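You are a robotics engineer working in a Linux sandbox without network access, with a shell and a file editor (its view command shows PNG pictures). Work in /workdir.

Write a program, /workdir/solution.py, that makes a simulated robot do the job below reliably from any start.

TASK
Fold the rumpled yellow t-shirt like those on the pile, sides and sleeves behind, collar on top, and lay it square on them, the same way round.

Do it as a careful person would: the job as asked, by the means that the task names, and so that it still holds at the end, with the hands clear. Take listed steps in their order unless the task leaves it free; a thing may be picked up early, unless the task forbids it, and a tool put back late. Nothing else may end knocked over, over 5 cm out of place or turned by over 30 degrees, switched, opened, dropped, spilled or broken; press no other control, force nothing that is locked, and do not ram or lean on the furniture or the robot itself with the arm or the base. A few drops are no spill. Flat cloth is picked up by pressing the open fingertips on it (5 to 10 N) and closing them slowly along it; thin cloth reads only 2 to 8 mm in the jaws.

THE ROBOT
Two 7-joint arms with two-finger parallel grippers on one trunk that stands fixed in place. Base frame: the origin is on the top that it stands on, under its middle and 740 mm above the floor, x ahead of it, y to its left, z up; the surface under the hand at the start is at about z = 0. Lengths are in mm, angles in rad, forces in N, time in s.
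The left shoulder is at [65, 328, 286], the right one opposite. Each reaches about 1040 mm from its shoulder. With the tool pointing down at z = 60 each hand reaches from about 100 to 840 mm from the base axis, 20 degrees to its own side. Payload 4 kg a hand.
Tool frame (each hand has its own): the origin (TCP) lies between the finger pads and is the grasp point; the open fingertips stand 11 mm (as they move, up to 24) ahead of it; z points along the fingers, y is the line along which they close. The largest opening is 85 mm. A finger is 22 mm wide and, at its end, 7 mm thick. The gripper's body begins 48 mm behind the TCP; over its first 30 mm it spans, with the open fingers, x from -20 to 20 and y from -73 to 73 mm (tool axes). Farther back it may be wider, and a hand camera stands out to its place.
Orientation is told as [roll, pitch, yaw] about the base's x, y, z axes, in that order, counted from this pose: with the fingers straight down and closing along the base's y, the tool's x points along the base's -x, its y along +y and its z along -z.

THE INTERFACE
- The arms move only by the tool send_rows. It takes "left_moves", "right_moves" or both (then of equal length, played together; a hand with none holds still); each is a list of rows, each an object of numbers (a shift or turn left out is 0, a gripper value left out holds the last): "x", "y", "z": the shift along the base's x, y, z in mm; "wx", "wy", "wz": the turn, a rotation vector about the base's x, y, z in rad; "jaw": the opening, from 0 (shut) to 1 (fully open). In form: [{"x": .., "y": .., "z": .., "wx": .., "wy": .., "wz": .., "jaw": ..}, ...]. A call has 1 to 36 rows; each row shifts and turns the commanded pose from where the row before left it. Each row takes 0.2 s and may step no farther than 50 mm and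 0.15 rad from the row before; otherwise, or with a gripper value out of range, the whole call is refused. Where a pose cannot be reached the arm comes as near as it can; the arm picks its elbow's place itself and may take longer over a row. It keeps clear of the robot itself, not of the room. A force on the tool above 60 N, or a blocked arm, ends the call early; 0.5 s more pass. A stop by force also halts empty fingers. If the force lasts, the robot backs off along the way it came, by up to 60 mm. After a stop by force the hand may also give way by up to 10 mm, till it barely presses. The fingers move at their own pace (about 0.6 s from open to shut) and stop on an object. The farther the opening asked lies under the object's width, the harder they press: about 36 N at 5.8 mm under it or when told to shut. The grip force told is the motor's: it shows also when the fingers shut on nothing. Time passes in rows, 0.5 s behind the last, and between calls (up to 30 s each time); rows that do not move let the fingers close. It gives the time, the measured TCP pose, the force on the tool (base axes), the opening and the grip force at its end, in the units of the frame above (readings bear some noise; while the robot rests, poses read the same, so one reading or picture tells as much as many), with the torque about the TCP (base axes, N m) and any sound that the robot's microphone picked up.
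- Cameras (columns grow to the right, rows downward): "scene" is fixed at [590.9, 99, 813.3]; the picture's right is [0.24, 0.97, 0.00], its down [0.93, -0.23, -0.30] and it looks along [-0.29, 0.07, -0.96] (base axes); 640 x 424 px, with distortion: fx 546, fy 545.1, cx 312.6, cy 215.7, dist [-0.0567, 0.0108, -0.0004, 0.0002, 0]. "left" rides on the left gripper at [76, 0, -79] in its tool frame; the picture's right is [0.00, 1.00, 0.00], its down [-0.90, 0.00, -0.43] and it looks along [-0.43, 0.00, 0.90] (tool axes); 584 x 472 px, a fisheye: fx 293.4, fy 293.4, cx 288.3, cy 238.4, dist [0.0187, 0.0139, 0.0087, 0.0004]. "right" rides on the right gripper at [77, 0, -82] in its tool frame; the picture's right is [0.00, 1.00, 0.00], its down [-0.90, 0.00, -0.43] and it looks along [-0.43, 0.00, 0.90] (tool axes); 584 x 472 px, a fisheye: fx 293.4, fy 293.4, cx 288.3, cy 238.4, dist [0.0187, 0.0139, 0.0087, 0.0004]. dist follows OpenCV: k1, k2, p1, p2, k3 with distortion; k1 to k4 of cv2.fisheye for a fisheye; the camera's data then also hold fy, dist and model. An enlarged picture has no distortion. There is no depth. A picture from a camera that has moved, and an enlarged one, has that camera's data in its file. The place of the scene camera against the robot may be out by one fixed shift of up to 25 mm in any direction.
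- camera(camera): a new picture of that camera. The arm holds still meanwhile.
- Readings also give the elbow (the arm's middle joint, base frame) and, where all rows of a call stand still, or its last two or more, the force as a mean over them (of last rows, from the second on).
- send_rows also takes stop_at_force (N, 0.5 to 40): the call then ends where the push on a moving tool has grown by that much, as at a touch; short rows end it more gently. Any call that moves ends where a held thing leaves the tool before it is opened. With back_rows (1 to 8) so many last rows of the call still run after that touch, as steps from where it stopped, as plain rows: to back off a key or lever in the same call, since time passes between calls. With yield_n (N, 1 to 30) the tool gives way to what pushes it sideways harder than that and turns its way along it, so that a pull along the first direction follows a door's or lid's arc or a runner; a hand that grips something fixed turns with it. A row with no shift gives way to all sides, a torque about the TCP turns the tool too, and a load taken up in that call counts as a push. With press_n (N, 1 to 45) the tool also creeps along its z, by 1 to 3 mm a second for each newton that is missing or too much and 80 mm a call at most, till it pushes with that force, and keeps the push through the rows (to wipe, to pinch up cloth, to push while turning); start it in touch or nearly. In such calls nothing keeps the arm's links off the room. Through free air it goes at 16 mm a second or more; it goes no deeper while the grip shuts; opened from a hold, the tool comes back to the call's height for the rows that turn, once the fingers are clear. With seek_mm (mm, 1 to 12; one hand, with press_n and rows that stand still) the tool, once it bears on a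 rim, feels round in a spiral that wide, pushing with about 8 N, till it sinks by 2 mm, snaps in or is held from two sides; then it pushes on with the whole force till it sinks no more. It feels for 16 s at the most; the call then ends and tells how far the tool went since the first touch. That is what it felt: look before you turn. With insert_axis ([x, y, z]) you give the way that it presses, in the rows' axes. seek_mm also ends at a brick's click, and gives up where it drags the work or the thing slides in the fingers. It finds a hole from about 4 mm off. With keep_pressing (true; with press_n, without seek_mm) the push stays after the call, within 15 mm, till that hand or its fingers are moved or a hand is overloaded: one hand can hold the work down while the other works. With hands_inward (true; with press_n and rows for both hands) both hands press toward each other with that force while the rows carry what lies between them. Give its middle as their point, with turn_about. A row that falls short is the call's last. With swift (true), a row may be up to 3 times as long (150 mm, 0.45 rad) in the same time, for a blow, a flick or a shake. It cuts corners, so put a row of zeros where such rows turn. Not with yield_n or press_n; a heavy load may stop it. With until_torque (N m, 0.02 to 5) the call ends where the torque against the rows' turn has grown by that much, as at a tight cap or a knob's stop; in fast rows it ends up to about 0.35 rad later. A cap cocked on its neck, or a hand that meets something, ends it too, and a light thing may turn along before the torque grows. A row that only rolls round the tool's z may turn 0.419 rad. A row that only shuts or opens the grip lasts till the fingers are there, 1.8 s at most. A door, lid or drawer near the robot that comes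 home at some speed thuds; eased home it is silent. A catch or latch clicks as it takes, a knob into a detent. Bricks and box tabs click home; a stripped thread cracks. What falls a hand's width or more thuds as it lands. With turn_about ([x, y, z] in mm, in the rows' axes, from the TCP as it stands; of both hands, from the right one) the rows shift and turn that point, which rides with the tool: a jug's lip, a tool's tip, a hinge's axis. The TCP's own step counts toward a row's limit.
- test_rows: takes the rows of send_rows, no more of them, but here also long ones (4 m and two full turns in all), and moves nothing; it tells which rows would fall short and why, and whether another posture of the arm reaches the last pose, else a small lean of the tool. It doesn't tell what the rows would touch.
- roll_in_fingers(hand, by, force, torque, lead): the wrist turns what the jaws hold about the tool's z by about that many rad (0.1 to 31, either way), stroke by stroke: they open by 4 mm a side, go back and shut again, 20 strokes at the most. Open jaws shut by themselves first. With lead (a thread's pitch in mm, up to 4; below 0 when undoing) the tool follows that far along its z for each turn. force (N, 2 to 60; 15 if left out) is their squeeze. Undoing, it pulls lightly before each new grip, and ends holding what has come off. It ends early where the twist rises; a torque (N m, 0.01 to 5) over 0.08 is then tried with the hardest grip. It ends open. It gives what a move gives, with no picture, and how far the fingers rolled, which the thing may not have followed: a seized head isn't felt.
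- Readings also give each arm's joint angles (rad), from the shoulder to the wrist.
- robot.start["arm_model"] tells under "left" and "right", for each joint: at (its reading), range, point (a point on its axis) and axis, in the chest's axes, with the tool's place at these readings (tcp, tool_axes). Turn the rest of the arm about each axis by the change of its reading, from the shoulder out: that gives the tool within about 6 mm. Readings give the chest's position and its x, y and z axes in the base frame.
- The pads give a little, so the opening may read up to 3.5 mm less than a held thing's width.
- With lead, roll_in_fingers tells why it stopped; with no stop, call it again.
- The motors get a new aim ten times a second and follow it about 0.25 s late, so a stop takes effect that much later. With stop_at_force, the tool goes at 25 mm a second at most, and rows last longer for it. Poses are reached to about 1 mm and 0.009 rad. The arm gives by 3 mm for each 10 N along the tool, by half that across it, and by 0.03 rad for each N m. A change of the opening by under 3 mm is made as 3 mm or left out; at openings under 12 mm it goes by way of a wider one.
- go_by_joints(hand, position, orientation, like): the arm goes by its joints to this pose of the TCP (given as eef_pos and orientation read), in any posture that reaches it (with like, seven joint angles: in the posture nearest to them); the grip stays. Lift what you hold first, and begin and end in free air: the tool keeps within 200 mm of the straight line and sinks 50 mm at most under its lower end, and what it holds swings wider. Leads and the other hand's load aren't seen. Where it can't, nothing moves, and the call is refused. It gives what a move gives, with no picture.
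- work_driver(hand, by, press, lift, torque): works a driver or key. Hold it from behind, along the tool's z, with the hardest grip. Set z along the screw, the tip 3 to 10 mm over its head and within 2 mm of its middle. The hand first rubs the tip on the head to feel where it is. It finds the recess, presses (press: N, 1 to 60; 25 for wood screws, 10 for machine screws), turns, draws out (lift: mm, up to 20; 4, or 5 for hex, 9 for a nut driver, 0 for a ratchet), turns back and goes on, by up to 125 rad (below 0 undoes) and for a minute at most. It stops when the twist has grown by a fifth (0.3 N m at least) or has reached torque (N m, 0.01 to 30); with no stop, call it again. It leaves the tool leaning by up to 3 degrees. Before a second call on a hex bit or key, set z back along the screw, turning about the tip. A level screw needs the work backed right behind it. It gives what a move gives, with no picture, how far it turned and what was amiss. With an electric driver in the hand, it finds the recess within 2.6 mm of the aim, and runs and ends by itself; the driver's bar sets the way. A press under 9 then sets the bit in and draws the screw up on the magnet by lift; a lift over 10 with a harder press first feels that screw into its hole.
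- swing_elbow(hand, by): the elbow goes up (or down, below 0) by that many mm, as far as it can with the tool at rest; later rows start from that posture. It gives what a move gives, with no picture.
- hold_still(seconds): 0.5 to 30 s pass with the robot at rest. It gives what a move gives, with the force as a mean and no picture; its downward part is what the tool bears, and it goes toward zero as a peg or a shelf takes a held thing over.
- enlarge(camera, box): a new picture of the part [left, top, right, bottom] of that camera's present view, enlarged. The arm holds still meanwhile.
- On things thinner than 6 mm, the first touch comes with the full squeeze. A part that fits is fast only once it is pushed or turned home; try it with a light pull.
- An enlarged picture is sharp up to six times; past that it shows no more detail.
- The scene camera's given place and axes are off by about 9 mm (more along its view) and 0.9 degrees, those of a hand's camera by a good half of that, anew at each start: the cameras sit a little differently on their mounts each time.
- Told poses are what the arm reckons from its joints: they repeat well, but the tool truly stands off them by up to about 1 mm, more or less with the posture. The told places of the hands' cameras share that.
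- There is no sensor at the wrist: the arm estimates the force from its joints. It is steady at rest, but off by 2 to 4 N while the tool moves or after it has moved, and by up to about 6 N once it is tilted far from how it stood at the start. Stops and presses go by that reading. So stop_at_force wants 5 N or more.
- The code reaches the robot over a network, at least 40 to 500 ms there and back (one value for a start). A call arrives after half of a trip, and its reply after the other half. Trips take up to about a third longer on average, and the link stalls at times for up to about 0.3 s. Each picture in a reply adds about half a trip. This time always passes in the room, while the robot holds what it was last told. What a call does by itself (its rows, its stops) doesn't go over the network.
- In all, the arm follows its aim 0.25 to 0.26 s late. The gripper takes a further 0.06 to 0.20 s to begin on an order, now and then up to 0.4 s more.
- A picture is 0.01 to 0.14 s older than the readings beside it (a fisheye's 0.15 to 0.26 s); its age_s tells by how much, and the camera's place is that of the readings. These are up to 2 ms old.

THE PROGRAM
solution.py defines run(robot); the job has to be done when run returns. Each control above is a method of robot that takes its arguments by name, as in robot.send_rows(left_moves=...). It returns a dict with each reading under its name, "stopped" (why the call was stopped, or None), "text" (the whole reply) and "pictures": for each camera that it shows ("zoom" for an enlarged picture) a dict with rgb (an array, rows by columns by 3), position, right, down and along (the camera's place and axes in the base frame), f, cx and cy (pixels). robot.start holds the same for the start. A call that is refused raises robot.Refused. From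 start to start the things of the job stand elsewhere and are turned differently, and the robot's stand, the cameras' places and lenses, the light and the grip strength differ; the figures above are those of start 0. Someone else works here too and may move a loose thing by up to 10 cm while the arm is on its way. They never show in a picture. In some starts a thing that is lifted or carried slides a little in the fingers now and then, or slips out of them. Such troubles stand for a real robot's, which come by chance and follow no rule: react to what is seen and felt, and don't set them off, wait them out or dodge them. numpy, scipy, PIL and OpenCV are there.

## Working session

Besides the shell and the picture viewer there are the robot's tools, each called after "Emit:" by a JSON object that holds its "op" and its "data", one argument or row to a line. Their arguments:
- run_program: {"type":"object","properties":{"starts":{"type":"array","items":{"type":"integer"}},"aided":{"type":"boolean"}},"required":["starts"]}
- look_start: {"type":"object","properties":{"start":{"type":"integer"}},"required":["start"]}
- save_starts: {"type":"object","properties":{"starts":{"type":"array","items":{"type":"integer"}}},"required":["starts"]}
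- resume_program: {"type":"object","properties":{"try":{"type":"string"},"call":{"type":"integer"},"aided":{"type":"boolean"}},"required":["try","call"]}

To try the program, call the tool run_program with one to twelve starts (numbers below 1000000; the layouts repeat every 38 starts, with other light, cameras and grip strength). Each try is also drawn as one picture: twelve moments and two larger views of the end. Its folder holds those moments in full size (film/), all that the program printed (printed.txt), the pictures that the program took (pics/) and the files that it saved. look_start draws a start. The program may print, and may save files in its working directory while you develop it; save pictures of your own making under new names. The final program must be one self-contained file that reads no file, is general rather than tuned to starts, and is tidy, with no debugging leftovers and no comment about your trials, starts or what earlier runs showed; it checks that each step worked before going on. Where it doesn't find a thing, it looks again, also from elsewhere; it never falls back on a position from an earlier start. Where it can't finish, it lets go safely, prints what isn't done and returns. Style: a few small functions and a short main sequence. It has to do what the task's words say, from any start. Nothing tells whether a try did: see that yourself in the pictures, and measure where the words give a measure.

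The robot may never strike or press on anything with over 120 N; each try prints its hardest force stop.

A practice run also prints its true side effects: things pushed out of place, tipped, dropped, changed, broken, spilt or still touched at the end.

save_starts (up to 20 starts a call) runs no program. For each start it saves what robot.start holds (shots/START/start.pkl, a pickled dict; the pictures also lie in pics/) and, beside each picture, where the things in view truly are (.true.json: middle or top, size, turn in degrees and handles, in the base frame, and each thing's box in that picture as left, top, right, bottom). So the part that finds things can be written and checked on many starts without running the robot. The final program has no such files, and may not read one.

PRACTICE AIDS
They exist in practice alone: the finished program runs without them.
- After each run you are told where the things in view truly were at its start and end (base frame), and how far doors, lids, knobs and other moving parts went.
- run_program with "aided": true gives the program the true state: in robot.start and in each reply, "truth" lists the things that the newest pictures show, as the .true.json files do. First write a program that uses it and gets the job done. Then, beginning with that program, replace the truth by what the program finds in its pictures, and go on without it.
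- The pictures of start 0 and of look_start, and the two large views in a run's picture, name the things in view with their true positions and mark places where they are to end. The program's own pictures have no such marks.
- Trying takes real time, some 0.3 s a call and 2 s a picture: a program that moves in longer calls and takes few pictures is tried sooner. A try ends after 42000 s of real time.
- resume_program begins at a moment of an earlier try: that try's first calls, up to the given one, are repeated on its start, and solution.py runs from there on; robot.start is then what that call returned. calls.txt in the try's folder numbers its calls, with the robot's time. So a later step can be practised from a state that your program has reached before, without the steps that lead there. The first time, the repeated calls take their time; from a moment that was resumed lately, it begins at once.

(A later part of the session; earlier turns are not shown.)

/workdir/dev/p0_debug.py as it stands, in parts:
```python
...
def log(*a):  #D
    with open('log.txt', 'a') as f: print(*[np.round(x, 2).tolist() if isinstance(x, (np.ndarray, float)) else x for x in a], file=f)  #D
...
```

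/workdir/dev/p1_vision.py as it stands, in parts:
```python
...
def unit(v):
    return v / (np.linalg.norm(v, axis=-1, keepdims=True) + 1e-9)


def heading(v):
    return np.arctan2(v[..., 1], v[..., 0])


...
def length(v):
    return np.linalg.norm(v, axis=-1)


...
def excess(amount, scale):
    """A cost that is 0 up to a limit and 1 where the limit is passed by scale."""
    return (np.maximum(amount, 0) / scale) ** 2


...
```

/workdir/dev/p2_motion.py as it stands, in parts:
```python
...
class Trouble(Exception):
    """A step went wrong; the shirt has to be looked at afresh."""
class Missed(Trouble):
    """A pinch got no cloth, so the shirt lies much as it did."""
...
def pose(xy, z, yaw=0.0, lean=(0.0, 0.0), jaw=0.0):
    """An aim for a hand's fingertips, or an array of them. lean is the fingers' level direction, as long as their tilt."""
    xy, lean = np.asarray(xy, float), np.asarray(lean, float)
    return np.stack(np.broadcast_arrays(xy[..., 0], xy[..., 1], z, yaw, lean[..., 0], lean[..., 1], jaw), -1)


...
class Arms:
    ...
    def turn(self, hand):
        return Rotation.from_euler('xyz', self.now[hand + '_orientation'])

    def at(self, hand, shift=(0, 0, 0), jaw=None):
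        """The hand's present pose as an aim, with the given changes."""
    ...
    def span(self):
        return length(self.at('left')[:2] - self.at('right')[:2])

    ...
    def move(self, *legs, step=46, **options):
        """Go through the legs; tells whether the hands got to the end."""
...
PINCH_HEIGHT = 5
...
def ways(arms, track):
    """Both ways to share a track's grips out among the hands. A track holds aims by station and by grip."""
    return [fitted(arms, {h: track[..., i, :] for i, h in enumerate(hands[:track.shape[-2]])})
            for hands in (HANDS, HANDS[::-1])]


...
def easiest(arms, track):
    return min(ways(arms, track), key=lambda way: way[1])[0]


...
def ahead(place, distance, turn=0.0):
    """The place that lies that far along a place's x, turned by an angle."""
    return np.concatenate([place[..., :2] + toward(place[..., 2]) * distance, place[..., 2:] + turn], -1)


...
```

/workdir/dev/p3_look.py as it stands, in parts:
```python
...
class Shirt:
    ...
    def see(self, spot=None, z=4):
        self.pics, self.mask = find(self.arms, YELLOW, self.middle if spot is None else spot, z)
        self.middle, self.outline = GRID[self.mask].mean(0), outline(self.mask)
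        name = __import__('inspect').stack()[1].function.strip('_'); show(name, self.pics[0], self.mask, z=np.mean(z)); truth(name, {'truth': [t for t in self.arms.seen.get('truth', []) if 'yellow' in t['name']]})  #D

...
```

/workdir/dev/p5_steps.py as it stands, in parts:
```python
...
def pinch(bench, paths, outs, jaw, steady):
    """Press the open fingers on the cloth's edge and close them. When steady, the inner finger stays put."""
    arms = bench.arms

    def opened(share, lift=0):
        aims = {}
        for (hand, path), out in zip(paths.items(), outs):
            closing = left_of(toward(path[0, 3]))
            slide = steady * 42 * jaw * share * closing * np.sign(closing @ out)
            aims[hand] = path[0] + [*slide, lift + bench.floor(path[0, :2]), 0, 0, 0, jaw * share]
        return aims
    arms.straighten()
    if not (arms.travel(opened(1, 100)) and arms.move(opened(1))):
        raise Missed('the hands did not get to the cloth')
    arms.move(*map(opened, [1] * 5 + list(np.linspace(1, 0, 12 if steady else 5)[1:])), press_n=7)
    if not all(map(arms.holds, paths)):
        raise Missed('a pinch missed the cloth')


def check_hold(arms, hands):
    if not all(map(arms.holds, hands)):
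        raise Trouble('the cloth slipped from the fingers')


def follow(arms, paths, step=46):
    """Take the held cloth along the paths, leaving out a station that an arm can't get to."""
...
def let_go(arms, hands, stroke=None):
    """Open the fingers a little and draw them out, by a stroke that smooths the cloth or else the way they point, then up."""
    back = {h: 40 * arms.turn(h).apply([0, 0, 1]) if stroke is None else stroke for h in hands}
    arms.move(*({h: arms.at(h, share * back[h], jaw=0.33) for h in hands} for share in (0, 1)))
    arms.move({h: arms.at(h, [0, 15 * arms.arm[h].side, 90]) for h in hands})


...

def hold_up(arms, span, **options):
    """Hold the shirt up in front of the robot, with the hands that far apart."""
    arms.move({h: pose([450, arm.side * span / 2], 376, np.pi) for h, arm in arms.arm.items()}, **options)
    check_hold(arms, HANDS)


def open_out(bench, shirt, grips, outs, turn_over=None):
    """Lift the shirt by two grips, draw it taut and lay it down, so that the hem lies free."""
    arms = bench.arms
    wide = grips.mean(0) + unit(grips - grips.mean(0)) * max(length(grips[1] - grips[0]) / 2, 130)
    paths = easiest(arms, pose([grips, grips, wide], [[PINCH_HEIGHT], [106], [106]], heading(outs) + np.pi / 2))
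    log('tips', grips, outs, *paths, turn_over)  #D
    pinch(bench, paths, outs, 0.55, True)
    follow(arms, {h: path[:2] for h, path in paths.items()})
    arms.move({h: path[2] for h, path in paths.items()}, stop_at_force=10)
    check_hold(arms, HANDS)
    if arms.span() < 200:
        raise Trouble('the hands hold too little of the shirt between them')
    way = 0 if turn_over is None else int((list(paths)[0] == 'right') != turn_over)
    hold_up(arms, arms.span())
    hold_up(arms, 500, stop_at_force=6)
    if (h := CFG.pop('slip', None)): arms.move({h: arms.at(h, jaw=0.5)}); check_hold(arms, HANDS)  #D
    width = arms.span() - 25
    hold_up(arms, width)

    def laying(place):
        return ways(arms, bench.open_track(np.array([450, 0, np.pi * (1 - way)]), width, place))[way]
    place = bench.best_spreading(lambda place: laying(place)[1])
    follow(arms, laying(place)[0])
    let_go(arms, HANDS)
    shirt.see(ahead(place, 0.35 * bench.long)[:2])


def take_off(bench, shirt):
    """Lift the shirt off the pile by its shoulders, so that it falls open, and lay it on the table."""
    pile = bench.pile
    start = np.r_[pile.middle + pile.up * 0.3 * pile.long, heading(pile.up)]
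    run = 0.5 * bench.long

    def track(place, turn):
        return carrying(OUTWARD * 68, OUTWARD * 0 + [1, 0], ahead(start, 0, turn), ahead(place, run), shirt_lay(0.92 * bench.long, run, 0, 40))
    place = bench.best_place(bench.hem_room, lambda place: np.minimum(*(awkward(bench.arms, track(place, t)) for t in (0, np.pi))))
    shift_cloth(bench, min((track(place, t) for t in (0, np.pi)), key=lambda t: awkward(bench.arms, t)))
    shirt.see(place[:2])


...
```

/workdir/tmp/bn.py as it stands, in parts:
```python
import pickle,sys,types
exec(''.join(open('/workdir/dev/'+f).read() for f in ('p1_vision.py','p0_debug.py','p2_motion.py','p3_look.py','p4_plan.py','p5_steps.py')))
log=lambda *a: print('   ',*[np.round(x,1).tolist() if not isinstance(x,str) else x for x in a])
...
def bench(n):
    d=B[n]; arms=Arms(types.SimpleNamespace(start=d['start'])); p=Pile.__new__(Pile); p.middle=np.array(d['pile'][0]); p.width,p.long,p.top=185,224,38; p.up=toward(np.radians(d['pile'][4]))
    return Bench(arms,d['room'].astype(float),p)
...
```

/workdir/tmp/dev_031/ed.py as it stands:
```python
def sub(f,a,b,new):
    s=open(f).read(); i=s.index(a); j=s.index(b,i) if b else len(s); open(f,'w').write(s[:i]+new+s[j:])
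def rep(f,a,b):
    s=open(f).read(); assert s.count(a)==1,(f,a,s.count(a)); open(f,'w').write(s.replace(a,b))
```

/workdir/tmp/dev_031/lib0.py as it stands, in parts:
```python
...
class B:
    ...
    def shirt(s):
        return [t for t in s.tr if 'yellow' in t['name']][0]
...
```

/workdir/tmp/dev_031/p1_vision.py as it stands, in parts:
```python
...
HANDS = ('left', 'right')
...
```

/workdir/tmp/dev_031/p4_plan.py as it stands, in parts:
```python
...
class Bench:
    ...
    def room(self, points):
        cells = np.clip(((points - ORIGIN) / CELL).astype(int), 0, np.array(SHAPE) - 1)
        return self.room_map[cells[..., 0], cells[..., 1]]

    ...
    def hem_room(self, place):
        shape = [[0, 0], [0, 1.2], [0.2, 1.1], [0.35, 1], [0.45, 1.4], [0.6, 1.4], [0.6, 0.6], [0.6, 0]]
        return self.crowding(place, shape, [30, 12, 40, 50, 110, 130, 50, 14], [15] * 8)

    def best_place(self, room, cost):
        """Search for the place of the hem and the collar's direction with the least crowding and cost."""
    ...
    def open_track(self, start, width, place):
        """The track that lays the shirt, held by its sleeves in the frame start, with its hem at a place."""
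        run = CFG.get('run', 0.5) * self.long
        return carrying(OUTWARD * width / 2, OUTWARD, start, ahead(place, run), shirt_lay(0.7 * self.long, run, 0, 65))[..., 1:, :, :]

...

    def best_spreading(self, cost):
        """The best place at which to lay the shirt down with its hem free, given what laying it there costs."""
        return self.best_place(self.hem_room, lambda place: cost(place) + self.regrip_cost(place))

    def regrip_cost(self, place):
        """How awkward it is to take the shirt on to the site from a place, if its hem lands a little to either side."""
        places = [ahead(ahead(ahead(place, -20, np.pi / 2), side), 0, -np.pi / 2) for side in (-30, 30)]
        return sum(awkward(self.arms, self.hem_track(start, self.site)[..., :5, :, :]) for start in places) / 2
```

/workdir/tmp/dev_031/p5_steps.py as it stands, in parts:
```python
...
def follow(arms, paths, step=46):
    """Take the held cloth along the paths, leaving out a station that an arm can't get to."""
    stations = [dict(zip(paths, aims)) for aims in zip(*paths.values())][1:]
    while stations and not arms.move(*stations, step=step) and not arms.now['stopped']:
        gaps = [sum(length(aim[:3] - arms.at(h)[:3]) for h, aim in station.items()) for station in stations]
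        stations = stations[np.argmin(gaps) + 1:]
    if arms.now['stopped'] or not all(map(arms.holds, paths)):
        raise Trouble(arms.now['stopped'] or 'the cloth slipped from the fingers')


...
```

```bash
cd /workdir; cut -c1-220 runs/033_start60/log.txt | head -150; ls runs | sed 's/_.*start/ /' | awk '{a[$1]=a[$1]" "$2"("$2%38")"} END{for(k in a) print k, a[k]}' | sort | tail -14
```

```text
cfg {}
  travel[8] t=17.6 r=12 l:[197, 249, 412] F[2, 1, 0] w85.1 q-0.0,0.2 r:[198, -250, 411] F[0, 0, 1] w85.1 q-0.0,0.1
  travel[9] t=21.1 r=17 l:[291, 256, 424] F[0, -1, 0] w85.1 q-0.2,-0.0 r:[332, -173, 425] F[1, 1, 0] w85.1 q-0.3,-0.2
   TRUE init name=yellow t-shirt centre=[495.0, 66.0, 32.0] corners=[[492.0, -61.0, 8.0], [569.0, -14.0, 2.0], [469.0, 185.0, 4.0], [423.0, 153.0, 4.0]] top_z=111.0 own_corners=[[420.0, 93.0, 1.0], [490.0, 72.0, 1.0], [5
  travel[24] t=27.6 r=23 l:[495, 152, 420] F[1, -1, 0] w85.1 q-0.3,1.6 r:[390, -380, 399] F[0, 0, 0] w85.1 q0.0,0.2
  travel[30] t=34.7 r=29 l:[418, 22, 420] F[1, 1, 0] w85.1 q-0.1,-1.7 r:[390, -380, 400] F[0, 0, -1] w85.1 q0.0,0.1
calib left [-9.85, 4.53] 0.87
  travel[17] t=39.5 r=33 l:[390, 379, 400] F[-1, 0, -1] w85.1 q0.2,0.2 r:[357, 35, 420] F[1, 0, 0] w85.1 q-0.0,-1.7
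  travel[30] t=46.7 r=38 l:[391, 380, 400] F[0, 0, -1] w85.1 q0.2,0.2 r:[459, -78, 420] F[1, -1, -1] w85.1 q-0.3,1.6
calib right [6.72, 6.1] 0.94
  travel[25] t=53.0 r=43 l:[195, 250, 411] F[2, 0, 1] w85.1 q0.0,-0.0 r:[197, -249, 411] F[2, 1, 0] w85.1 q-0.0,0.1
  travel[10] t=56.4 r=47 l:[476, 200, 412] F[0, -1, -1] w85.1 q-0.1,-0.3 r:[476, -201, 412] F[0, 0, 0] w85.1 q-0.3,-0.2
  travel[13] t=60.5 r=52 l:[209, 378, 420] F[2, 0, 0] w85.1 q0.0,-0.4 r:[375, 27, 402] F[0, 1, 1] w85.1 q-0.6,-0.4
  travel[13] t=64.7 r=57 l:[389, 379, 400] F[1, 1, -1] w85.1 q0.1,0.2 r:[390, -380, 400] F[0, 1, 0] w85.1 q-0.0,0.2
  travel[13] t=70.2 r=60 l:[375, -28, 402] F[1, 2, 0] w85.1 q-0.4,-0.3 r:[209, -377, 421] F[2, 0, 0] w85.1 q-0.0,-0.2
  travel[18] t=76.1 r=67 l:[487, 375, 416] F[0, 0, 0] w85.1 q0.1,-0.2 r:[539, -16, 363] F[2, 0, 1] w85.1 q-0.4,-0.4
pile [753.32, 270.81] 185.9 221.42 44.0 136.64
place [224.35, 42.22, -18.12] room 0.01 total 8.83
costs [1.24, 0.17, 0.19, 1.62, 5.6]
  travel[12] t=85.3 r=90 l:[290, 255, 425] F[0, 0, -1] w85.1 q-0.1,-0.1 r:[331, -176, 425] F[1, 0, 0] w85.1 q-0.4,-0.1
   TRUE fold_and_stack name=yellow t-shirt centre=[495.0, 66.0, 32.0] corners=[[492.0, -61.0, 8.0], [569.0, -14.0, 2.0], [469.0, 185.0, 4.0], [423.0, 153.0, 4.0]] top_z=111.0 own_corners=[[420.0, 93.0, 1.0], [490.0, 72.0
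hem 0 [0.0, 0.0, 0.0] [0.0, 0.0] 586.0
tips [[513.35, -23.46], [473.31, 143.96]] [[-0.45, -0.89], [-0.05, 1.0]] right left None
  travel[14] t=89.8 r=95 l:[472, 167, 128] F[2, 2, 0] w47.2 q-0.2,-0.5 r:[503, -44, 128] F[1, 0, 0] w47.2 q-0.3,-1.3
  pinch[3] t=91.2 r=103 l:[472, 166, 30] F[0, -1, 0] w47.2 q-0.1,-0.6 r:[503, -44, 30] F[2, -1, 1] w47.2 q-0.3,-1.3
  pinch[16] t=95.3 r=195 l:[475, 145, 28] F[-1, 3, 7] w4.0 q-0.1,-0.6 r:[513, -24, 28] F[1, -2, 8] w2.6 q-0.3,-1.3
  follow[3] t=96.6 r=229 l:[472, 143, 127] F[0, -1, -3] w4.0 q-0.1,-0.6 r:[513, -23, 126] F[1, -1, 0] w2.6 q-0.3,-1.2
  open_out[1] t=99.2 r=282 l:[464, 187, 130] F[1, -1, -1] w4.0 q-0.1,-0.5 r:[523, -67, 130] F[1, 0, 0] w2.6 q-0.3,-1.2
  hold_up[7] t=101.7 r=332 l:[450, 130, 400] F[-1, 0, -1] w4.0 q-0.2,-0.5 r:[450, -130, 400] F[1, 0, 0] w2.6 q-0.5,-0.6
  hold_up[3] t=106.3 r=411 l:[450, 212, 399] F[0, -4, 0] w4.0 q-0.1,-0.3 r:[450, -212, 400] F[1, 5, 0] w2.6 q-0.5,-0.4 stopped in row 3 (left hand): the force on the tool changed by as much as was asked; the commanded po
  hold_up[1] t=107.3 r=429 l:[450, 201, 400] F[1, 0, 0] w4.0 q-0.1,-0.4 r:[450, -201, 399] F[2, 1, 0] w2.6 q-0.5,-0.4
place [322.29, 116.82, -84.29] room 0.0 total 3.84
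  follow[36] t=116.9 r=600 l:[137, -7, 206] F[4, 1, 0] w3.6 q-1.5,1.0 r:[530, 33, 206] F[-3, 0, 1] w2.6 q-0.7,0.7
  follow[6] t=119.6 r=650 l:[147, -112, 34] F[4, 2, 8] w3.6 q-2.4,0.8 r:[541, -74, 32] F[-4, 0, 2] w2.6 q-0.6,0.7
  let_go[2] t=122.1 r=699 l:[145, -114, 72] F[1, 0, 0] w28.4 q-2.3,0.8 r:[543, -74, 73] F[2, 1, 0] w28.1 q-0.6,0.7
  let_go[2] t=123.2 r=708 l:[145, -99, 162] F[0, 0, -2] w28.4 q-2.2,0.7 r:[542, -90, 163] F[1, -1, 1] w28.1 q-0.7,0.8
  travel[21] t=128.2 r=712 l:[389, 379, 400] F[2, 0, -2] w85.1 q-1.4,-0.1 r:[390, -380, 399] F[1, 0, 0] w85.1 q-0.5,0.1
  travel[10] t=137.6 r=719 l:[225, 217, 420] F[1, 1, 0] w85.1 q-0.1,0.1 r:[195, -263, 420] F[1, 0, 1] w85.1 q-0.0,0.0
   TRUE open_out name=yellow t-shirt centre=[298.0, -65.0, 11.0] corners=[[137.0, -120.0, 27.0], [521.0, -96.0, 5.0], [423.0, 75.0, 2.0], [158.0, 76.0, 10.0]] top_z=54.0 own_corners=[[167.0, 69.0, 8.0], [418.0, 56.0, 2.0
hem 0.91 [293.0, 92.0, -90.01] [-151.49, 153.0] 234.0
  travel[15] t=142.5 r=725 l:[487, 373, 417] F[0, 0, 0] w85.1 q-0.1,-0.2 r:[537, -19, 363] F[0, 0, 0] w85.1 q-0.3,-0.4
pile [752.9, 270.68] 187.3 222.06 44.0 135.88
hemcost 1.5
track lay_out 1.5 left: [413.25, 64.96, 5.0, 2.37, 0.0, -0.0, 0.0] -> [276.65, 157.06, 8.0, 3.61, 0.08, 0.02, 0.0] right: [162.46, 61.9, 5.0, 3.94, 0.0, -0.0, 0.0] -> [198.67, -81.32, 8.0, 5.18, 0.19, -0.06, 0.0]
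  travel[21] t=149.5 r=733 l:[414, 64, 129] F[1, 0, -1] w47.2 q-0.4,-0.1 r:[163, 62, 129] F[1, -2, 1] w47.2 q-0.5,-0.9
  pinch[3] t=151.0 r=739 l:[413, 65, 29] F[0, 1, 0] w47.2 q-0.3,-0.2 r:[163, 62, 29] F[1, 0, 0] w47.2 q-0.4,-1.0
  pinch[9] t=159.1 r=849 l:[413, 64, 26] F[-2, -1, 7] w3.6 q-0.3,-0.2 r:[164, 63, 27] F[3, 0, 6] w3.6 q-0.4,-1.0
  follow[36] t=167.9 r=945 l:[330, 141, 71] F[-1, 0, -3] w3.6 q-0.1,-1.4 r:[250, -99, 71] F[3, 1, 1] w3.3 q-0.3,0.2
  follow[2] t=169.1 r=959 l:[274, 158, 28] F[2, -3, 2] w3.6 q0.1,-1.5 r:[193, -81, 28] F[2, 1, 1] w3.3 q-0.1,-0.2
  let_go[2] t=170.7 r=972 l:[272, 158, 68] F[-1, 0, -1] w28.4 q-0.0,-1.5 r:[185, -78, 67] F[2, -1, 0] w28.4 q-0.3,-0.1
  let_go[2] t=172.0 r=974 l:[271, 174, 157] F[2, 0, -2] w28.4 q-0.2,-1.3 r:[185, -93, 157] F[-1, -1, 0] w28.4 q-0.5,0.3
  travel[24] t=177.9 r=977 l:[217, 232, 416] F[3, 0, -1] w85.1 q-0.0,-0.3 r:[202, -255, 416] F[0, 0, -1] w85.1 q-0.0,-0.1
   TRUE lay_out name=yellow t-shirt centre=[422.0, -17.0, 5.0] corners=[[177.0, -90.0, 12.0], [503.0, -212.0, 10.0], [617.0, 98.0, 9.0], [278.0, 176.0, 2.0]] top_z=24.0 own_corners=[[189.0, -93.0, 2.0], [278.0, 176.0, 2.
hem 0.91 [209.02, 54.04, -19.5] [-156.69, 157.79] 434.82
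print 0.0
neck [435.62, -0.16]
flat [206.13, 48.5, -16.6] [-156.24, 158.2] [1.01, 420.06] 438.87
side -1.0 [[50.71, -119.41], [279.04, -179.64]] [[50.71, -66.08], [279.04, -11.22]]
track fold 0.19 left: [220.61, -80.42, 5.0, 2.85, 0.0, 0.0, 0.0] -> [235.85, -29.31, 10.0, 2.85, -0.11, -0.38, 0.0] right: [422.22, -203.37, 5.0, 2.93, -0.0, 0.0, 0.0] -> [470.34, -41.97, 20.0, 2.93, -0.11, -0.38, 0.0]
  travel[16] t=182.9 r=983 l:[214, -102, 129] F[1, 0, -2] w47.2 q-0.3,-1.1 r:[418, -226, 129] F[1, 0, 1] w47.2 q-0.1,-0.5
  pinch[3] t=184.2 r=987 l:[214, -102, 29] F[2, -1, 0] w47.2 q-0.2,-1.1 r:[418, -226, 28] F[1, 0, 1] w47.2 q-0.0,-0.6
  pinch[16] t=188.2 r=1032 l:[220, -83, 27] F[0, -2, 8] w3.3 q-0.2,-1.1 r:[422, -203, 28] F[0, -3, 8] w2.3 q-0.0,-0.6
  follow[6] t=190.1 r=1057 l:[240, -18, 30] F[1, 1, 4] w3.3 q-0.5,-0.8 r:[473, -31, 39] F[2, -2, 1] w2.3 q0.1,-1.0
  let_go[2] t=192.5 r=1084 l:[249, 17, 44] F[0, 0, -1] w28.1 q-0.6,-0.7 r:[482, 2, 55] F[2, -1, 1] w28.4 q0.1,-1.0
  let_go[2] t=194.4 r=1092 l:[249, 32, 134] F[1, -1, -2] w28.4 q-1.0,-0.7 r:[483, -13, 144] F[1, 0, 0] w28.4 q0.1,-1.0
  travel[15] t=198.9 r=1095 l:[390, 379, 400] F[-1, -1, -1] w85.1 q-1.4,-0.1 r:[390, -380, 401] F[1, 0, 1] w85.1 q0.3,0.2
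  travel[8] t=207.5 r=1101 l:[228, 228, 420] F[1, 1, -2] w85.1 q-0.1,0.1 r:[210, -252, 416] F[0, 0, 1] w85.1 q-0.0,0.0
   TRUE fold_side name=yellow t-shirt centre=[427.0, 6.0, 7.0] corners=[[194.0, -30.0, 2.0], [573.0, -146.0, 9.0], [617.0, 98.0, 9.0], [259.0, 168.0, 6.0]] top_z=32.0 own_corners=[[196.0, -13.0, 22.0], [276.0, 175.0, 2.0
edges [[-75.0, 125.0], [-86.0, 150.0], [-88.0, 157.0], [-91.0, 156.0], [-90.0, 155.0], [-91.0, 178.0], [-95.0, 169.0]] [0.74, 425.23] -95.35 190.93
side 1.0 [[59.82, 116.75], [366.56, 138.26]] [[59.82, 68.96], [366.56, 53.04]]
track fold 0.02 left: [291.35, 144.24, 5.0, 2.86, 0.0, 0.0, 0.0] -> [278.19, 98.3, 10.0, 2.86, 0.11, 0.38, 0.0] right: [592.14, 80.41, 5.0, 2.66, 0.0, 0.0, 0.0] -> [568.66, -1.51, 20.0, 2.66, 0.11, 0.38, 0.0]
  travel[18] t=212.8 r=1108 l:[297, 166, 129] F[1, 1, -1] w47.2 q-0.4,-0.6 r:[602, 101, 130] F[0, -1, 1] w47.2 q-0.3,-1.2
  pinch[3] t=214.3 r=1113 l:[298, 167, 29] F[0, 1, -1] w47.2 q-0.2,-0.8 r:[603, 100, 29] F[0, -1, 0] w47.2 q-0.3,-1.3
  pinch[16] t=218.2 r=1157 l:[292, 145, 26] F[1, 2, 7] w3.3 q-0.2,-0.8 r:[593, 83, 26] F[2, 1, 6] w4.0 q-0.3,-1.3
  follow[6] t=220.4 r=1184 l:[275, 88, 30] F[0, -1, 0] w3.3 q-0.0,-1.2 r:[564, -14, 38] F[0, 0, 0] w3.6 q-0.5,-1.0
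  let_go[2] t=221.9 r=1201 l:[265, 54, 46] F[0, 0, -2] w28.4 q-0.1,-1.2 r:[554, -48, 54] F[1, 0, 0] w28.1 q-0.5,-1.0
  let_go[2] t=223.1 r=1206 l:[265, 69, 136] F[1, -1, -2] w28.4 q-0.1,-1.1 r:[554, -63, 143] F[1, 0, 0] w27.7 q-0.6,-1.0
  travel[13] t=226.5 r=1208 l:[390, 379, 400] F[0, -1, 0] w85.1 q0.4,0.2 r:[391, -380, 400] F[2, 0, 0] w85.1 q-0.7,0.1
  travel[8] t=233.7 r=1214 l:[215, 252, 416] F[1, 0, -1] w85.1 q-0.0,-0.0 r:[238, -222, 420] F[1, -1, 0] w85.1 q-0.2,0.1
   TRUE fold_side name=yellow t-shirt centre=[422.0, -12.0, 9.0] corners=[[205.0, -55.0, 12.0], [583.0, -140.0, 6.0], [628.0, 6.0, 12.0], [227.0, 121.0, 5.0]] top_z=35.0 own_corners=[[196.0, -16.0, 22.0], [253.0, 103.0, 
edges [[-76.0, 84.0], [-87.0, 89.0], [-88.0, 93.0], [-92.0, 96.0], [-93.0, 92.0], [-95.0, 91.0], [-100.0, 84.0]] [0.0, 423.37] -99.91 96.97
half [203.66, 45.8, -15.38] [[38.56, -59.65], [39.64, 59.65]] [[368.31, -59.65], [368.31, 59.65]] 0.0
track fold 1.51 right: [225.03, -21.95, 5.0, 1.42, 0.0, 0.0, 0.0] -> [542.96, -109.39, 26.0, 1.42, -0.39, 0.11, 0.0] left: [257.7, 92.8, 5.0, 4.44, -0.0, 0.0, 0.0] -> [574.6, 5.65, 26.0, 4.44, -0.32, 0.07, 0.0]
  travel[24] t=240.1 r=1221 l:[235, 99, 129] F[2, 1, -1] w47.2 q-0.7,-2.6 r:[204, -19, 129] F[1, -1, 0] w47.2 q-2.0,-2.1
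  pinch[3] t=241.4 r=1226 l:[235, 99, 29] F[-1, -1, 1] w47.2 q-0.2,-2.8 r:[202, -19, 29] F[1, 0, 2] w47.2 q-2.2,-1.8
  pinch[16] t=245.3 r=1277 l:[257, 92, 29] F[-1, 1, 6] w3.6 q-0.3,-2.7 r:[224, -20, 30] F[-2, 0, 8] w4.0 q-2.2,-1.7
  follow[12] t=248.6 r=1319 l:[583, 4, 48] F[2, 0, 1] w3.6 q-0.4,-1.9 r:[553, -113, 46] F[1, 0, 0] w4.0 q-2.3,-1.6
  let_go[3] t=250.3 r=1340 l:[628, -7, 56] F[1, 0, 0] w28.1 q-0.4,-1.9 r:[601, -126, 56] F[2, -1, 0] w28.1 q-2.3,-1.6
  let_go[3] t=251.9 r=1352 l:[627, 8, 147] F[0, 0, -1] w27.7 q-0.5,-1.9 r:[601, -141, 146] F[1, 0, 0] w28.1 q-2.3,-1.7
  travel[22] t=257.1 r=1356 l:[390, 379, 399] F[1, -1, 0] w85.1 q-0.8,0.1 r:[389, -380, 399] F[2, -1, 0] w85.1 q-2.3,0.3
  travel[8] t=269.7 r=1365 l:[339, 186, 424] F[2, -1, 0] w85.1 q-0.4,-0.1 r:[312, -242, 424] F[2, 0, 0] w85.1 q-0.2,-0.2
   TRUE fold_half name=yellow t-shirt centre=[501.0, -31.0, 14.0] corners=[[385.0, -100.0, 8.0], [557.0, -160.0, 14.0], [634.0, 4.0, 7.0], [445.0, 89.0, 11.0]] top_z=42.0 own_corners=[[577.0, -125.0, 7.0], [593.0, 8.0, 1
packet [-0.93, -104.92] [231.43, 103.41] [[5.0, 220.0], [0.0, 217.0], [5.0, 223.0]]
  travel[13] t=274.1 r=1370 l:[487, 373, 416] F[1, 0, -1] w85.1 q-0.2,-0.2 r:[537, -18, 363] F[1, 2, -1] w85.1 q-0.3,-0.4
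pile [753.39, 272.83] 186.14 223.39 44.0 137.73
carry 5.62 -0.0 229.96 194.66
track stack 5.63 right: [400.69, -74.91, 8.5, 1.3, 0.12, 0.42, 0.0] -> [781.07, 162.08, 68.0, 0.83, 0.18, 0.83, 0.0] left: [434.12, 47.25, 7.38, 4.45, 0.08, 0.29, 0.0] -> [866.27, 255.8, 68.0, 3.97, 0.38, 0.33, 0.0]
  travel[27] t=282.7 r=1380 l:[432, 41, 131] F[1, 0, -2] w42.2 q-0.3,-2.5 r:[398, -85, 130] F[0, 1, 0] w42.2 q-0.3,-1.6
  pinch[3] t=284.0 r=1387 l:[433, 40, 31] F[-1, -1, 2] w42.2 q-0.3,-2.6 r:[398, -84, 32] F[1, 0, 3] w42.2 q-0.6,-1.4
  pinch[9] t=288.2 r=1457 l:[434, 39, 31] F[1, -3, 7] w6.9 q-0.3,-2.6 r:[398, -84, 33] F[0, 0, 10] w6.9 q-0.6,-1.4
  follow[36] t=296.4 r=1586 l:[847, 259, 97] F[-1, 1, -1] w5.9 q-0.3,-1.3 r:[768, 153, 94] F[0, 1, -2] w5.3 q-0.1,-2.4
  follow[1] t=297.7 r=1610 l:[856, 250, 86] F[0, 1, 0] w5.9 q-0.3,-1.3 r:[777, 144, 81] F[1, 2, -1] w5.3 q-0.1,-2.3
  let_go[4] t=299.6 r=1640 l:[888, 220, 92] F[0, 0, -1] w28.1 q-0.2,-1.4 r:[809, 113, 89] F[0, 2, -2] w28.4 q-0.2,-2.2
  let_go[3] t=301.9 r=1651 l:[886, 236, 181] F[1, 0, 0] w28.1 q-0.2,-1.3 r:[808, 98, 177] F[0, 2, -1] w28.4 q-0.2,-2.3
  travel[33] t=310.1 r=1657 l:[487, 372, 417] F[-1, 1, 0] w85.1 q-0.5,-0.1 r:[539, -19, 364] F[0, 0, -1] w85.1 q-0.5,-0.4
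   TRUE inspect name=yellow t-shirt centre=[773.0, 263.0, 53.0] corners=[[617.0, 254.0, 36.0], [798.0, 133.0, 59.0], [915.0, 271.0, 47.0], [727.0, 404.0, 44.0]] top_z=76.0 own_corners=[[663.0, 238.0, 43.0], [794.0, 364.0
end [-87.73, 101.96] [-129.47, 110.27] loose 5.42 fill 0.9
   TRUE end name=yellow t-shirt centre=[773.0, 263.0, 53.0] corners=[[617.0, 254.0, 36.0], [798.0, 133.0, 59.0], [915.0, 271.0, 47.0], [727.0, 404.0, 44.0]] top_z=76.0 own_corners=[[663.0, 238.0, 43.0], [794.0, 364.0, 47
  travel[18] t=316.3 r=1665 l:[390, 379, 399] F[2, 1, 0] w85.1 q-0.5,0.1 r:[571, 85, 81] F[0, 2, -1] w85.1 q-0.7,0.7
  travel[20] t=321.8 r=1671 l:[391, 379, 400] F[1, 0, 0] w85.1 q-0.5,0.1 r:[390, -379, 400] F[2, 0, 1] w85.1 q-0.5,0.1
  travel[5] t=323.6 r=1672 l:[390, 380, 400] F[0, 0, 0] w85.1 q-0.5,0.1 r:[390, -379, 401] F[2, -1, 0] w85.1 q-0.5,0.1
020  12(12)
021  12(12)
022  12(12)
023  10(10) 11(11) 13(13) 15(15) 18(18) 20(20) 21(21) 25(25) 27(27) 4(4) 5(5) 6(6)
024  21(21)
025  27(27)
026  27(27)
027  27(27)
028  27(27)
029  27(27)
030  43(5) 48(10) 51(13) 54(16) 56(18) 57(19) 58(20) 59(21) 61(23) 68(30) 69(31) 71(33)
031  38(0) 40(2) 43(5) 44(6) 49(11) 50(12) 56(18) 58(20) 65(27) 75(37) 81(5) 94(18)
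032  24(24)
033  1(1) 2(2) 24(24) 40(2) 43(5) 52(14) 56(18) 58(20) 60(22) 63(25) 75(37) 94(18)
```

```bash
cd /workdir/dev; cp -r /workdir/dev /workdir/tmp/dev_033b; cat > /tmp/e.py <<'EOF'
from ed import *
f='p5_steps.py'
rep(f,"""    if not all(map(arms.holds, paths)):
        raise Missed('a pinch missed the cloth')""","""    if arms.now['stopped'] or not all(map(arms.holds, paths)):
        raise Missed('a pinch missed the cloth')""")
rep(f,"""    back = {h: 40 * arms.turn(h).apply([0, 0, 1]) if stroke is None else stroke for h in hands}
    arms.move(*({h: arms.at(h, share * back[h], jaw=0.33) for h in hands} for share in (0, 1)))
    arms.move({h: arms.at(h, [0, 15 * arms.arm[h].side, 90]) for h in hands})
""","""    back = {h: 40 * arms.turn(h).apply([0, 0, 1]) if stroke is None else stroke for h in hands if arms.jaw[h] < 1}
    if back:
        arms.move(*({h: arms.at(h, share * back[h], jaw=0.33) for h in back} for share in (0, 1)))
        arms.move({h: arms.at(h, [0, 15 * arms.arm[h].side, 90]) for h in back})
""")
sub(f,"def hold_up(","def take_off(",'''def hold_up(arms, span, **options):
    """Hold the shirt up in front of the robot; tells whether the hands got that far apart."""
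    reached = arms.move({h: pose([450, arm.side * span / 2], 376, np.pi) for h, arm in arms.arm.items()}, **options)
    check_hold(arms, HANDS)
    return reached


def lift_taut(bench, grips, outs):
    """Lift the shirt by two grips and draw it taut between them; tells which hand took the first grip."""
    arms = bench.arms
    wide = grips.mean(0) + unit(grips - grips.mean(0)) * max(length(grips[1] - grips[0]) / 2, 130)
    paths = easiest(arms, pose([grips, grips, wide], [[PINCH_HEIGHT], [106], [106]], heading(outs) + np.pi / 2))
    log('tips', grips, outs, *paths)  #D
    pinch(bench, paths, outs, 0.55, True)
    follow(arms, {h: path[:2] for h, path in paths.items()})
    arms.move({h: path[2] for h, path in paths.items()}, stop_at_force=10)
    check_hold(arms, HANDS)
    if arms.span() < 200:
        raise Trouble('the hands hold too little of the shirt between them')
    hold_up(arms, arms.span())
    if hold_up(arms, max(arms.span(), 340), stop_at_force=6):
        hold_up(arms, 500, step=2.3, stop_at_force=6)
    if (h := CFG.pop('slip', None)): arms.move({h: arms.at(h, jaw=0.5)}); check_hold(arms, HANDS)  #D
    hold_up(arms, arms.span() - 22)
    return next(iter(paths))


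def open_out(bench, shirt, grips, outs, again, turn_over=False):
    """Lift the shirt by two grips and lay it down, toward or away from the robot, so that the hem lies free.
    When it is done again, the held ends too are kept on the table, where the hands can get at them."""
    arms, first = bench.arms, lift_taut(bench, grips, outs)

    def laying(way, place):
        track = bench.open_track(np.array([450, 0, np.pi * (1 - way)]), arms.span(), place)
        paths, cost = ways(arms, track)[way]
        return paths, cost + bench.regrip_cost(place) + again * excess(50 - bench.room(track[..., -1, :, :2]), 12).sum(-1)
    choices = [int(first == 'left')] if turn_over else range(1 + again)
    plans = [(way, bench.best_place(bench.hem_room, lambda place: laying(way, place)[1])) for way in choices]
    way, place = min(plans, key=lambda plan: laying(*plan)[1] + bench.hem_room(plan[1]))
    log('way', way, turn_over, float(arms.span()))  #D
    follow(arms, laying(way, place)[0])
    let_go(arms, HANDS)
    shirt.see(ahead(place, 0.35 * bench.long)[:2])


''')
sub('p4_plan.py',"    def best_spreading(","    def regrip_cost(","")
EOF
python3 - < /tmp/e.py; cd /workdir; for s in 43 56 2 1; do echo == $s; grep -E '^(hem |hemcost|print|TROUBLE|tips)' runs/033_start$s/log.txt | sed 's/^tips.*\]\] /  lift /' | cut -c1-90 | head -70; done; cat tmp/sv.py
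```

```text
== 43
hem 0 [0.0, 0.0, 0.0] [0.0, 0.0] 378.0
  lift right left None
TROUBLE the cloth slipped from the fingers
hem 0 [0.0, 0.0, 0.0] [0.0, 0.0] 466.0
  lift right left None
hem 0.84 [334.97, -110.0, 90.01] [-150.76, 150.0] 275.87
  lift right left None
hem 0.9 [384.5, 75.74, -177.01] [-167.19, 178.33] 254.65
  lift right left None
hem 0.74 [243.29, 42.6, -72.01] [-177.39, 175.59] 222.33
  lift right left None
hem 0.95 [338.1, 183.95, -90.01] [-143.8, 152.33] 313.92
hemcost 14.2
hem 0.94 [248.86, 202.38, -40.5] [-155.16, 147.99] 365.24
print 240.0
  lift right left True
hem 0.95 [318.64, 112.14, -94.51] [-151.92, 146.57] 249.48
hemcost 9.21
hem 0.95 [244.85, 200.38, -43.5] [-153.53, 148.9] 360.26
print 1384.0
  lift right left True
hem 0.95 [329.34, 142.23, -91.51] [-147.85, 157.79] 278.48
hemcost 12.8
hem 0.95 [251.15, 202.16, -42.0] [-152.55, 149.48] 349.42
print 144.0
  lift right left True
hem 0.95 [309.0, 149.96, -90.01] [-143.06, 149.0] 281.92
hemcost 7.41
hem 0.94 [251.15, 205.56, -43.5] [-148.92, 150.28] 350.5
print 1504.0
  lift right left True
hem 0.96 [163.24, 16.55, -3.0] [-131.63, 139.04] 346.98
  lift right left False
hem 0.83 [440.05, 254.74, -123.01] [-109.24, 157.38] 227.08
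  lift right left None
hem 0.9 [480.0, 46.0, 180.01] [-133.22, 153.82] 337.64
  lift left right None
TROUBLE the shirt does not come to lie flat
hem 0.89 [299.39, 73.36, -84.01] [-156.98, 147.29] 241.02
  lift right left False
TROUBLE the hands did not get to the cloth
hem 0.89 [295.77, 72.97, -84.01] [-160.74, 148.97] 238.37
  lift right left False
hem 0.74 [388.75, 344.94, -109.51] [-64.05, 136.03] 223.97
  lift right left None
hem 0.44 [283.91, -151.28, 78.01] [-175.96, 48.35] 256.06
  lift left right None
hem 0.86 [351.49, 58.34, -100.51] [-144.15, 135.88] 225.74
  lift right left False
hem 0.63 [364.68, 114.73, 97.51] [-33.77, 151.59] 228.1
  lift right left None
hem 0.92 [271.87, 237.14, -82.51] [-144.18, 148.51] 339.57
hemcost 16.63
hem 0.94 [246.63, 201.3, -45.0] [-150.39, 149.88] 354.94
print 1612.0
  lift right left True
hem 0.92 [295.38, 144.9, -87.01] [-136.78, 149.76] 266.71
  lift right left False
hem 0.85 [245.26, 129.96, 28.5] [-118.58, 143.74] 244.37
  lift right left None
hem 0.84 [212.5, 29.2, -45.0] [-131.39, 125.84] 254.53
  lift right left None
hem 0.77 [319.94, -115.67, 78.01] [-140.56, 150.58] 210.25
  lift right left None
hem 0.88 [215.3, 3.75, -43.5] [-92.74, 143.56] 252.42
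  lift right left False
hem 0.81 [193.43, 222.25, -28.5] [-140.97, 127.53] 362.6
  lift left right None
hem 0.76 [78.2, 19.97, -7.5] [-136.36, 126.25] 430.2
  lift left right None
== 56
hem 0 [0.0, 0.0, 0.0] [0.0, 0.0] 290.0
  lift right left None
hem 0.91 [265.69, 26.1, -102.01] [-145.39, 144.61] 236.13
  lift right left False
hem 0.83 [255.93, -73.55, 51.0] [-151.04, 132.55] 307.27
  lift right left None
hem 0.83 [332.88, 62.64, -114.01] [-127.7, 149.99] 325.4
  lift right left None
hem 0.85 [234.19, -197.73, 85.51] [-153.11, 150.77] 270.9
  lift left right None
hem 0.82 [90.13, 5.17, 0.0] [-141.48, 154.09] 447.81
  lift right left None
hem 0.73 [238.2, -153.04, 78.01] [-173.9, 101.17] 245.3
  lift left right None
hem 0.81 [274.64, -170.4, 93.01] [-159.84, 161.56] 367.16
  lift right left None
hem 0.71 [241.17, -157.78, 78.01] [-163.58, 82.49] 247.53
  lift right left None
hem 0.79 [88.55, -12.73, 6.0] [-170.73, 175.66] 394.64
  lift right left None
hem 0.76 [215.09, -197.71, 76.51] [-162.3, 107.75] 235.37
  lift right left None
hem 0.77 [270.86, -164.15, 82.51] [-139.78, 143.83] 349.24
  lift right left None
hem 0.96 [236.27, 76.89, -84.01] [-151.95, 153.14] 311.75
hemcost 18.03
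hem 0.94 [177.62, 143.62, -42.0] [-154.95, 152.63] 368.93
print 92.0
== 2
hem 0 [0.0, 0.0, 0.0] [0.0, 0.0] 395.93
  lift right left None
TROUBLE the cloth slipped from the fingers
hem 0 [0.0, 0.0, 0.0] [0.0, 0.0] 472.0
  lift right left None
TROUBLE the cloth slipped from the fingers
hem 0.84 [422.62, 86.43, -139.51] [-132.34, 133.2] 158.25
  lift right left None
hem 0.89 [424.28, -70.84, 163.51] [-151.06, 150.75] 334.6
  lift right left None
hem 0.78 [378.79, 51.99, -90.01] [-177.68, 175.18] 219.99
  lift left right None
hem 0.93 [136.81, -39.03, 18.0] [-137.3, 136.73] 291.13
  lift right left False
hem 0.81 [262.89, 119.81, 13.5] [-172.81, 156.03] 261.82
  lift right left None
hem 0.83 [319.71, -148.87, 91.51] [-141.5, 164.53] 360.41
  lift right left None
hem 0.79 [434.57, -2.77, -136.51] [-159.78, 140.65] 312.7
  lift left right None
hem 0.79 [299.15, -166.0, 90.01] [-76.86, 126.97] 183.86
  lift right left None
hem 0.72 [298.0, -62.99, -91.51] [-37.23, 68.46] 113.92
  lift left right None
hem 0.81 [280.88, -9.08, -58.5] [-87.11, 138.83] 218.8
  lift right left None
hem 0.8 [200.37, -45.28, -54.0] [-104.8, 129.08] 230.3
  lift right left None
hem 0.82 [156.0, -5.22, -9.0] [-159.58, 173.21] 294.1
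  lift left right None
hem 0.83 [385.38, 66.64, -99.01] [-140.07, 150.07] 261.83
  lift left right None
hem 0.79 [275.52, 170.16, -87.01] [-140.27, 146.69] 317.18
  lift right left None
TROUBLE the shirt does not come to lie flat
hem 0.85 [400.25, 20.27, -114.01] [-166.95, 165.54] 277.48
  lift left right None
hem 0.88 [287.54, 92.25, -81.01] [-147.25, 137.48] 255.82
  lift right left False
hem 0.81 [254.2, 44.93, 33.0] [-134.51, 120.92] 248.45
  lift right left None
hem 0.85 [388.44, 113.1, -109.51] [-146.7, 166.61] 325.0
  lift right left None
hem 0.87 [374.39, 33.62, -115.51] [-141.36, 156.99] 291.98
  lift right left False
hem 0.82 [248.05, 102.92, 22.5] [-157.87, 127.43] 196.29
  lift right left None
hem 0.81 [279.62, 35.38, -84.01] [-170.85, 159.19] 208.39
  lift right left None
hem 0.86 [288.67, 189.94, -90.01] [-147.13, 178.87] 361.94
  lift right left None
hem 0.79 [247.26, 60.95, -79.51] [-126.93, 140.12] 250.45
  lift left right None
hem 0.88 [302.98, 183.5, -88.51] [-156.69, 171.31] 339.24
  lift right left False
hem 0.95 [157.69, -60.61, 39.0] [-153.47, 148.21] 377.95
hemcost 4.39
hem 0.95 [239.22, 142.36, -43.5] [-152.35, 152.84] 374.51
print 1480.0
  lift right left True
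hem 0.92 [310.64, 94.87, -103.51] [-142.52, 145.44] 291.83
  lift right left False
hem 0.87 [238.31, 41.01, 7.5] [-138.91, 152.47] 292.85
  lift right left False
hem 0.89 [239.31, 1.99, 22.5] [-148.59, 154.31] 265.11
  lift right left False
hem 0.89 [243.52, -4.22, 24.0] [-146.76, 159.06] 270.77
  lift right left None
TROUBLE the shirt does not come to lie flat
hem 0.83 [452.04, 12.09, -151.51] [-144.37, 143.06] 369.16
== 1
hem 0 [0.0, 0.0, 0.0] [0.0, 0.0] 607.95
  lift right left None
TROUBLE the cloth slipped from the fingers
hem 0 [0.0, 0.0, 0.0] [0.0, 0.0] 472.0
  lift right left None
hem 0.84 [315.54, -180.66, 84.01] [-177.99, 177.18] 180.56
  lift right left None
hem 0.73 [235.88, 11.52, -75.01] [-137.31, 170.86] 184.23
  lift right left None
hem 0.76 [272.92, -27.54, -61.5] [-12.28, 161.45] 200.33
  lift left right None
hem 0.87 [281.27, -122.16, 87.01] [-167.1, 124.44] 267.58
  lift left right False
hem 0.92 [191.77, 37.91, -24.0] [-139.11, 117.78] 336.53
  lift right left False
hem 0.79 [566.2, -88.96, -84.01] [-161.48, 131.79] 357.02
  lift right left None
hem 0.96 [353.1, 187.42, -87.01] [-150.57, 155.78] 336.17
hemcost 6.79
hem 0.97 [210.14, 32.36, -16.5] [-157.04, 153.29] 434.07
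print 0.0
from cal import *
import pickle
S=[s for s in pickle.load(open('states.pkl','rb')) if s['kind']=='open_out']
def draw(s,marks=(),text=''):
    p=s['place']; mid=s['rim'].mean(0); k=0.36; N=210
    def px(w): l=turned(np.asarray(w)[...,:2]-mid,-p[2]); return (N/2-k*l[...,::-1])
    ij=np.moveaxis(np.indices((N,N)),0,-1); w=mid+turned((N/2-ij)/k,p[2]); c=((w-s['o'])/CELL).astype('f4')
    im=cv2.remap(s['im'],c[...,1],c[...,0],cv2.INTER_LINEAR)[...,::-1].copy()
    for q,col in zip([*s['key'],s['neck']],[(0,0,255)]*2+[(255,0,0)]*2+[(0,130,0)]): cv2.circle(im,tuple(px(q).astype(int).tolist()),3,col,-1)
    for q in marks: cv2.circle(im,tuple(px(q).astype(int).tolist()),8,(0,0,0),2)
    cv2.putText(im,f"{text} {s['run'][9:]} w{s['span']} a{s['area']/1000:.0f}",(2,12),0,.42,(255,255,255),1); return im
def sheet(ims,n=9):
    ims=ims+[ims[0]*0]*(-len(ims)%n); cv2.imwrite('v.png',np.vstack([np.hstack(ims[i:i+n]) for i in range(0,len(ims),n)]))
if __name__=='__main__':
    print(len(S)); a,b=map(int,sys.argv[1:3]); sheet([draw(s,text=str(i)) for i,s in list(enumerate(S))[a:b]])
```

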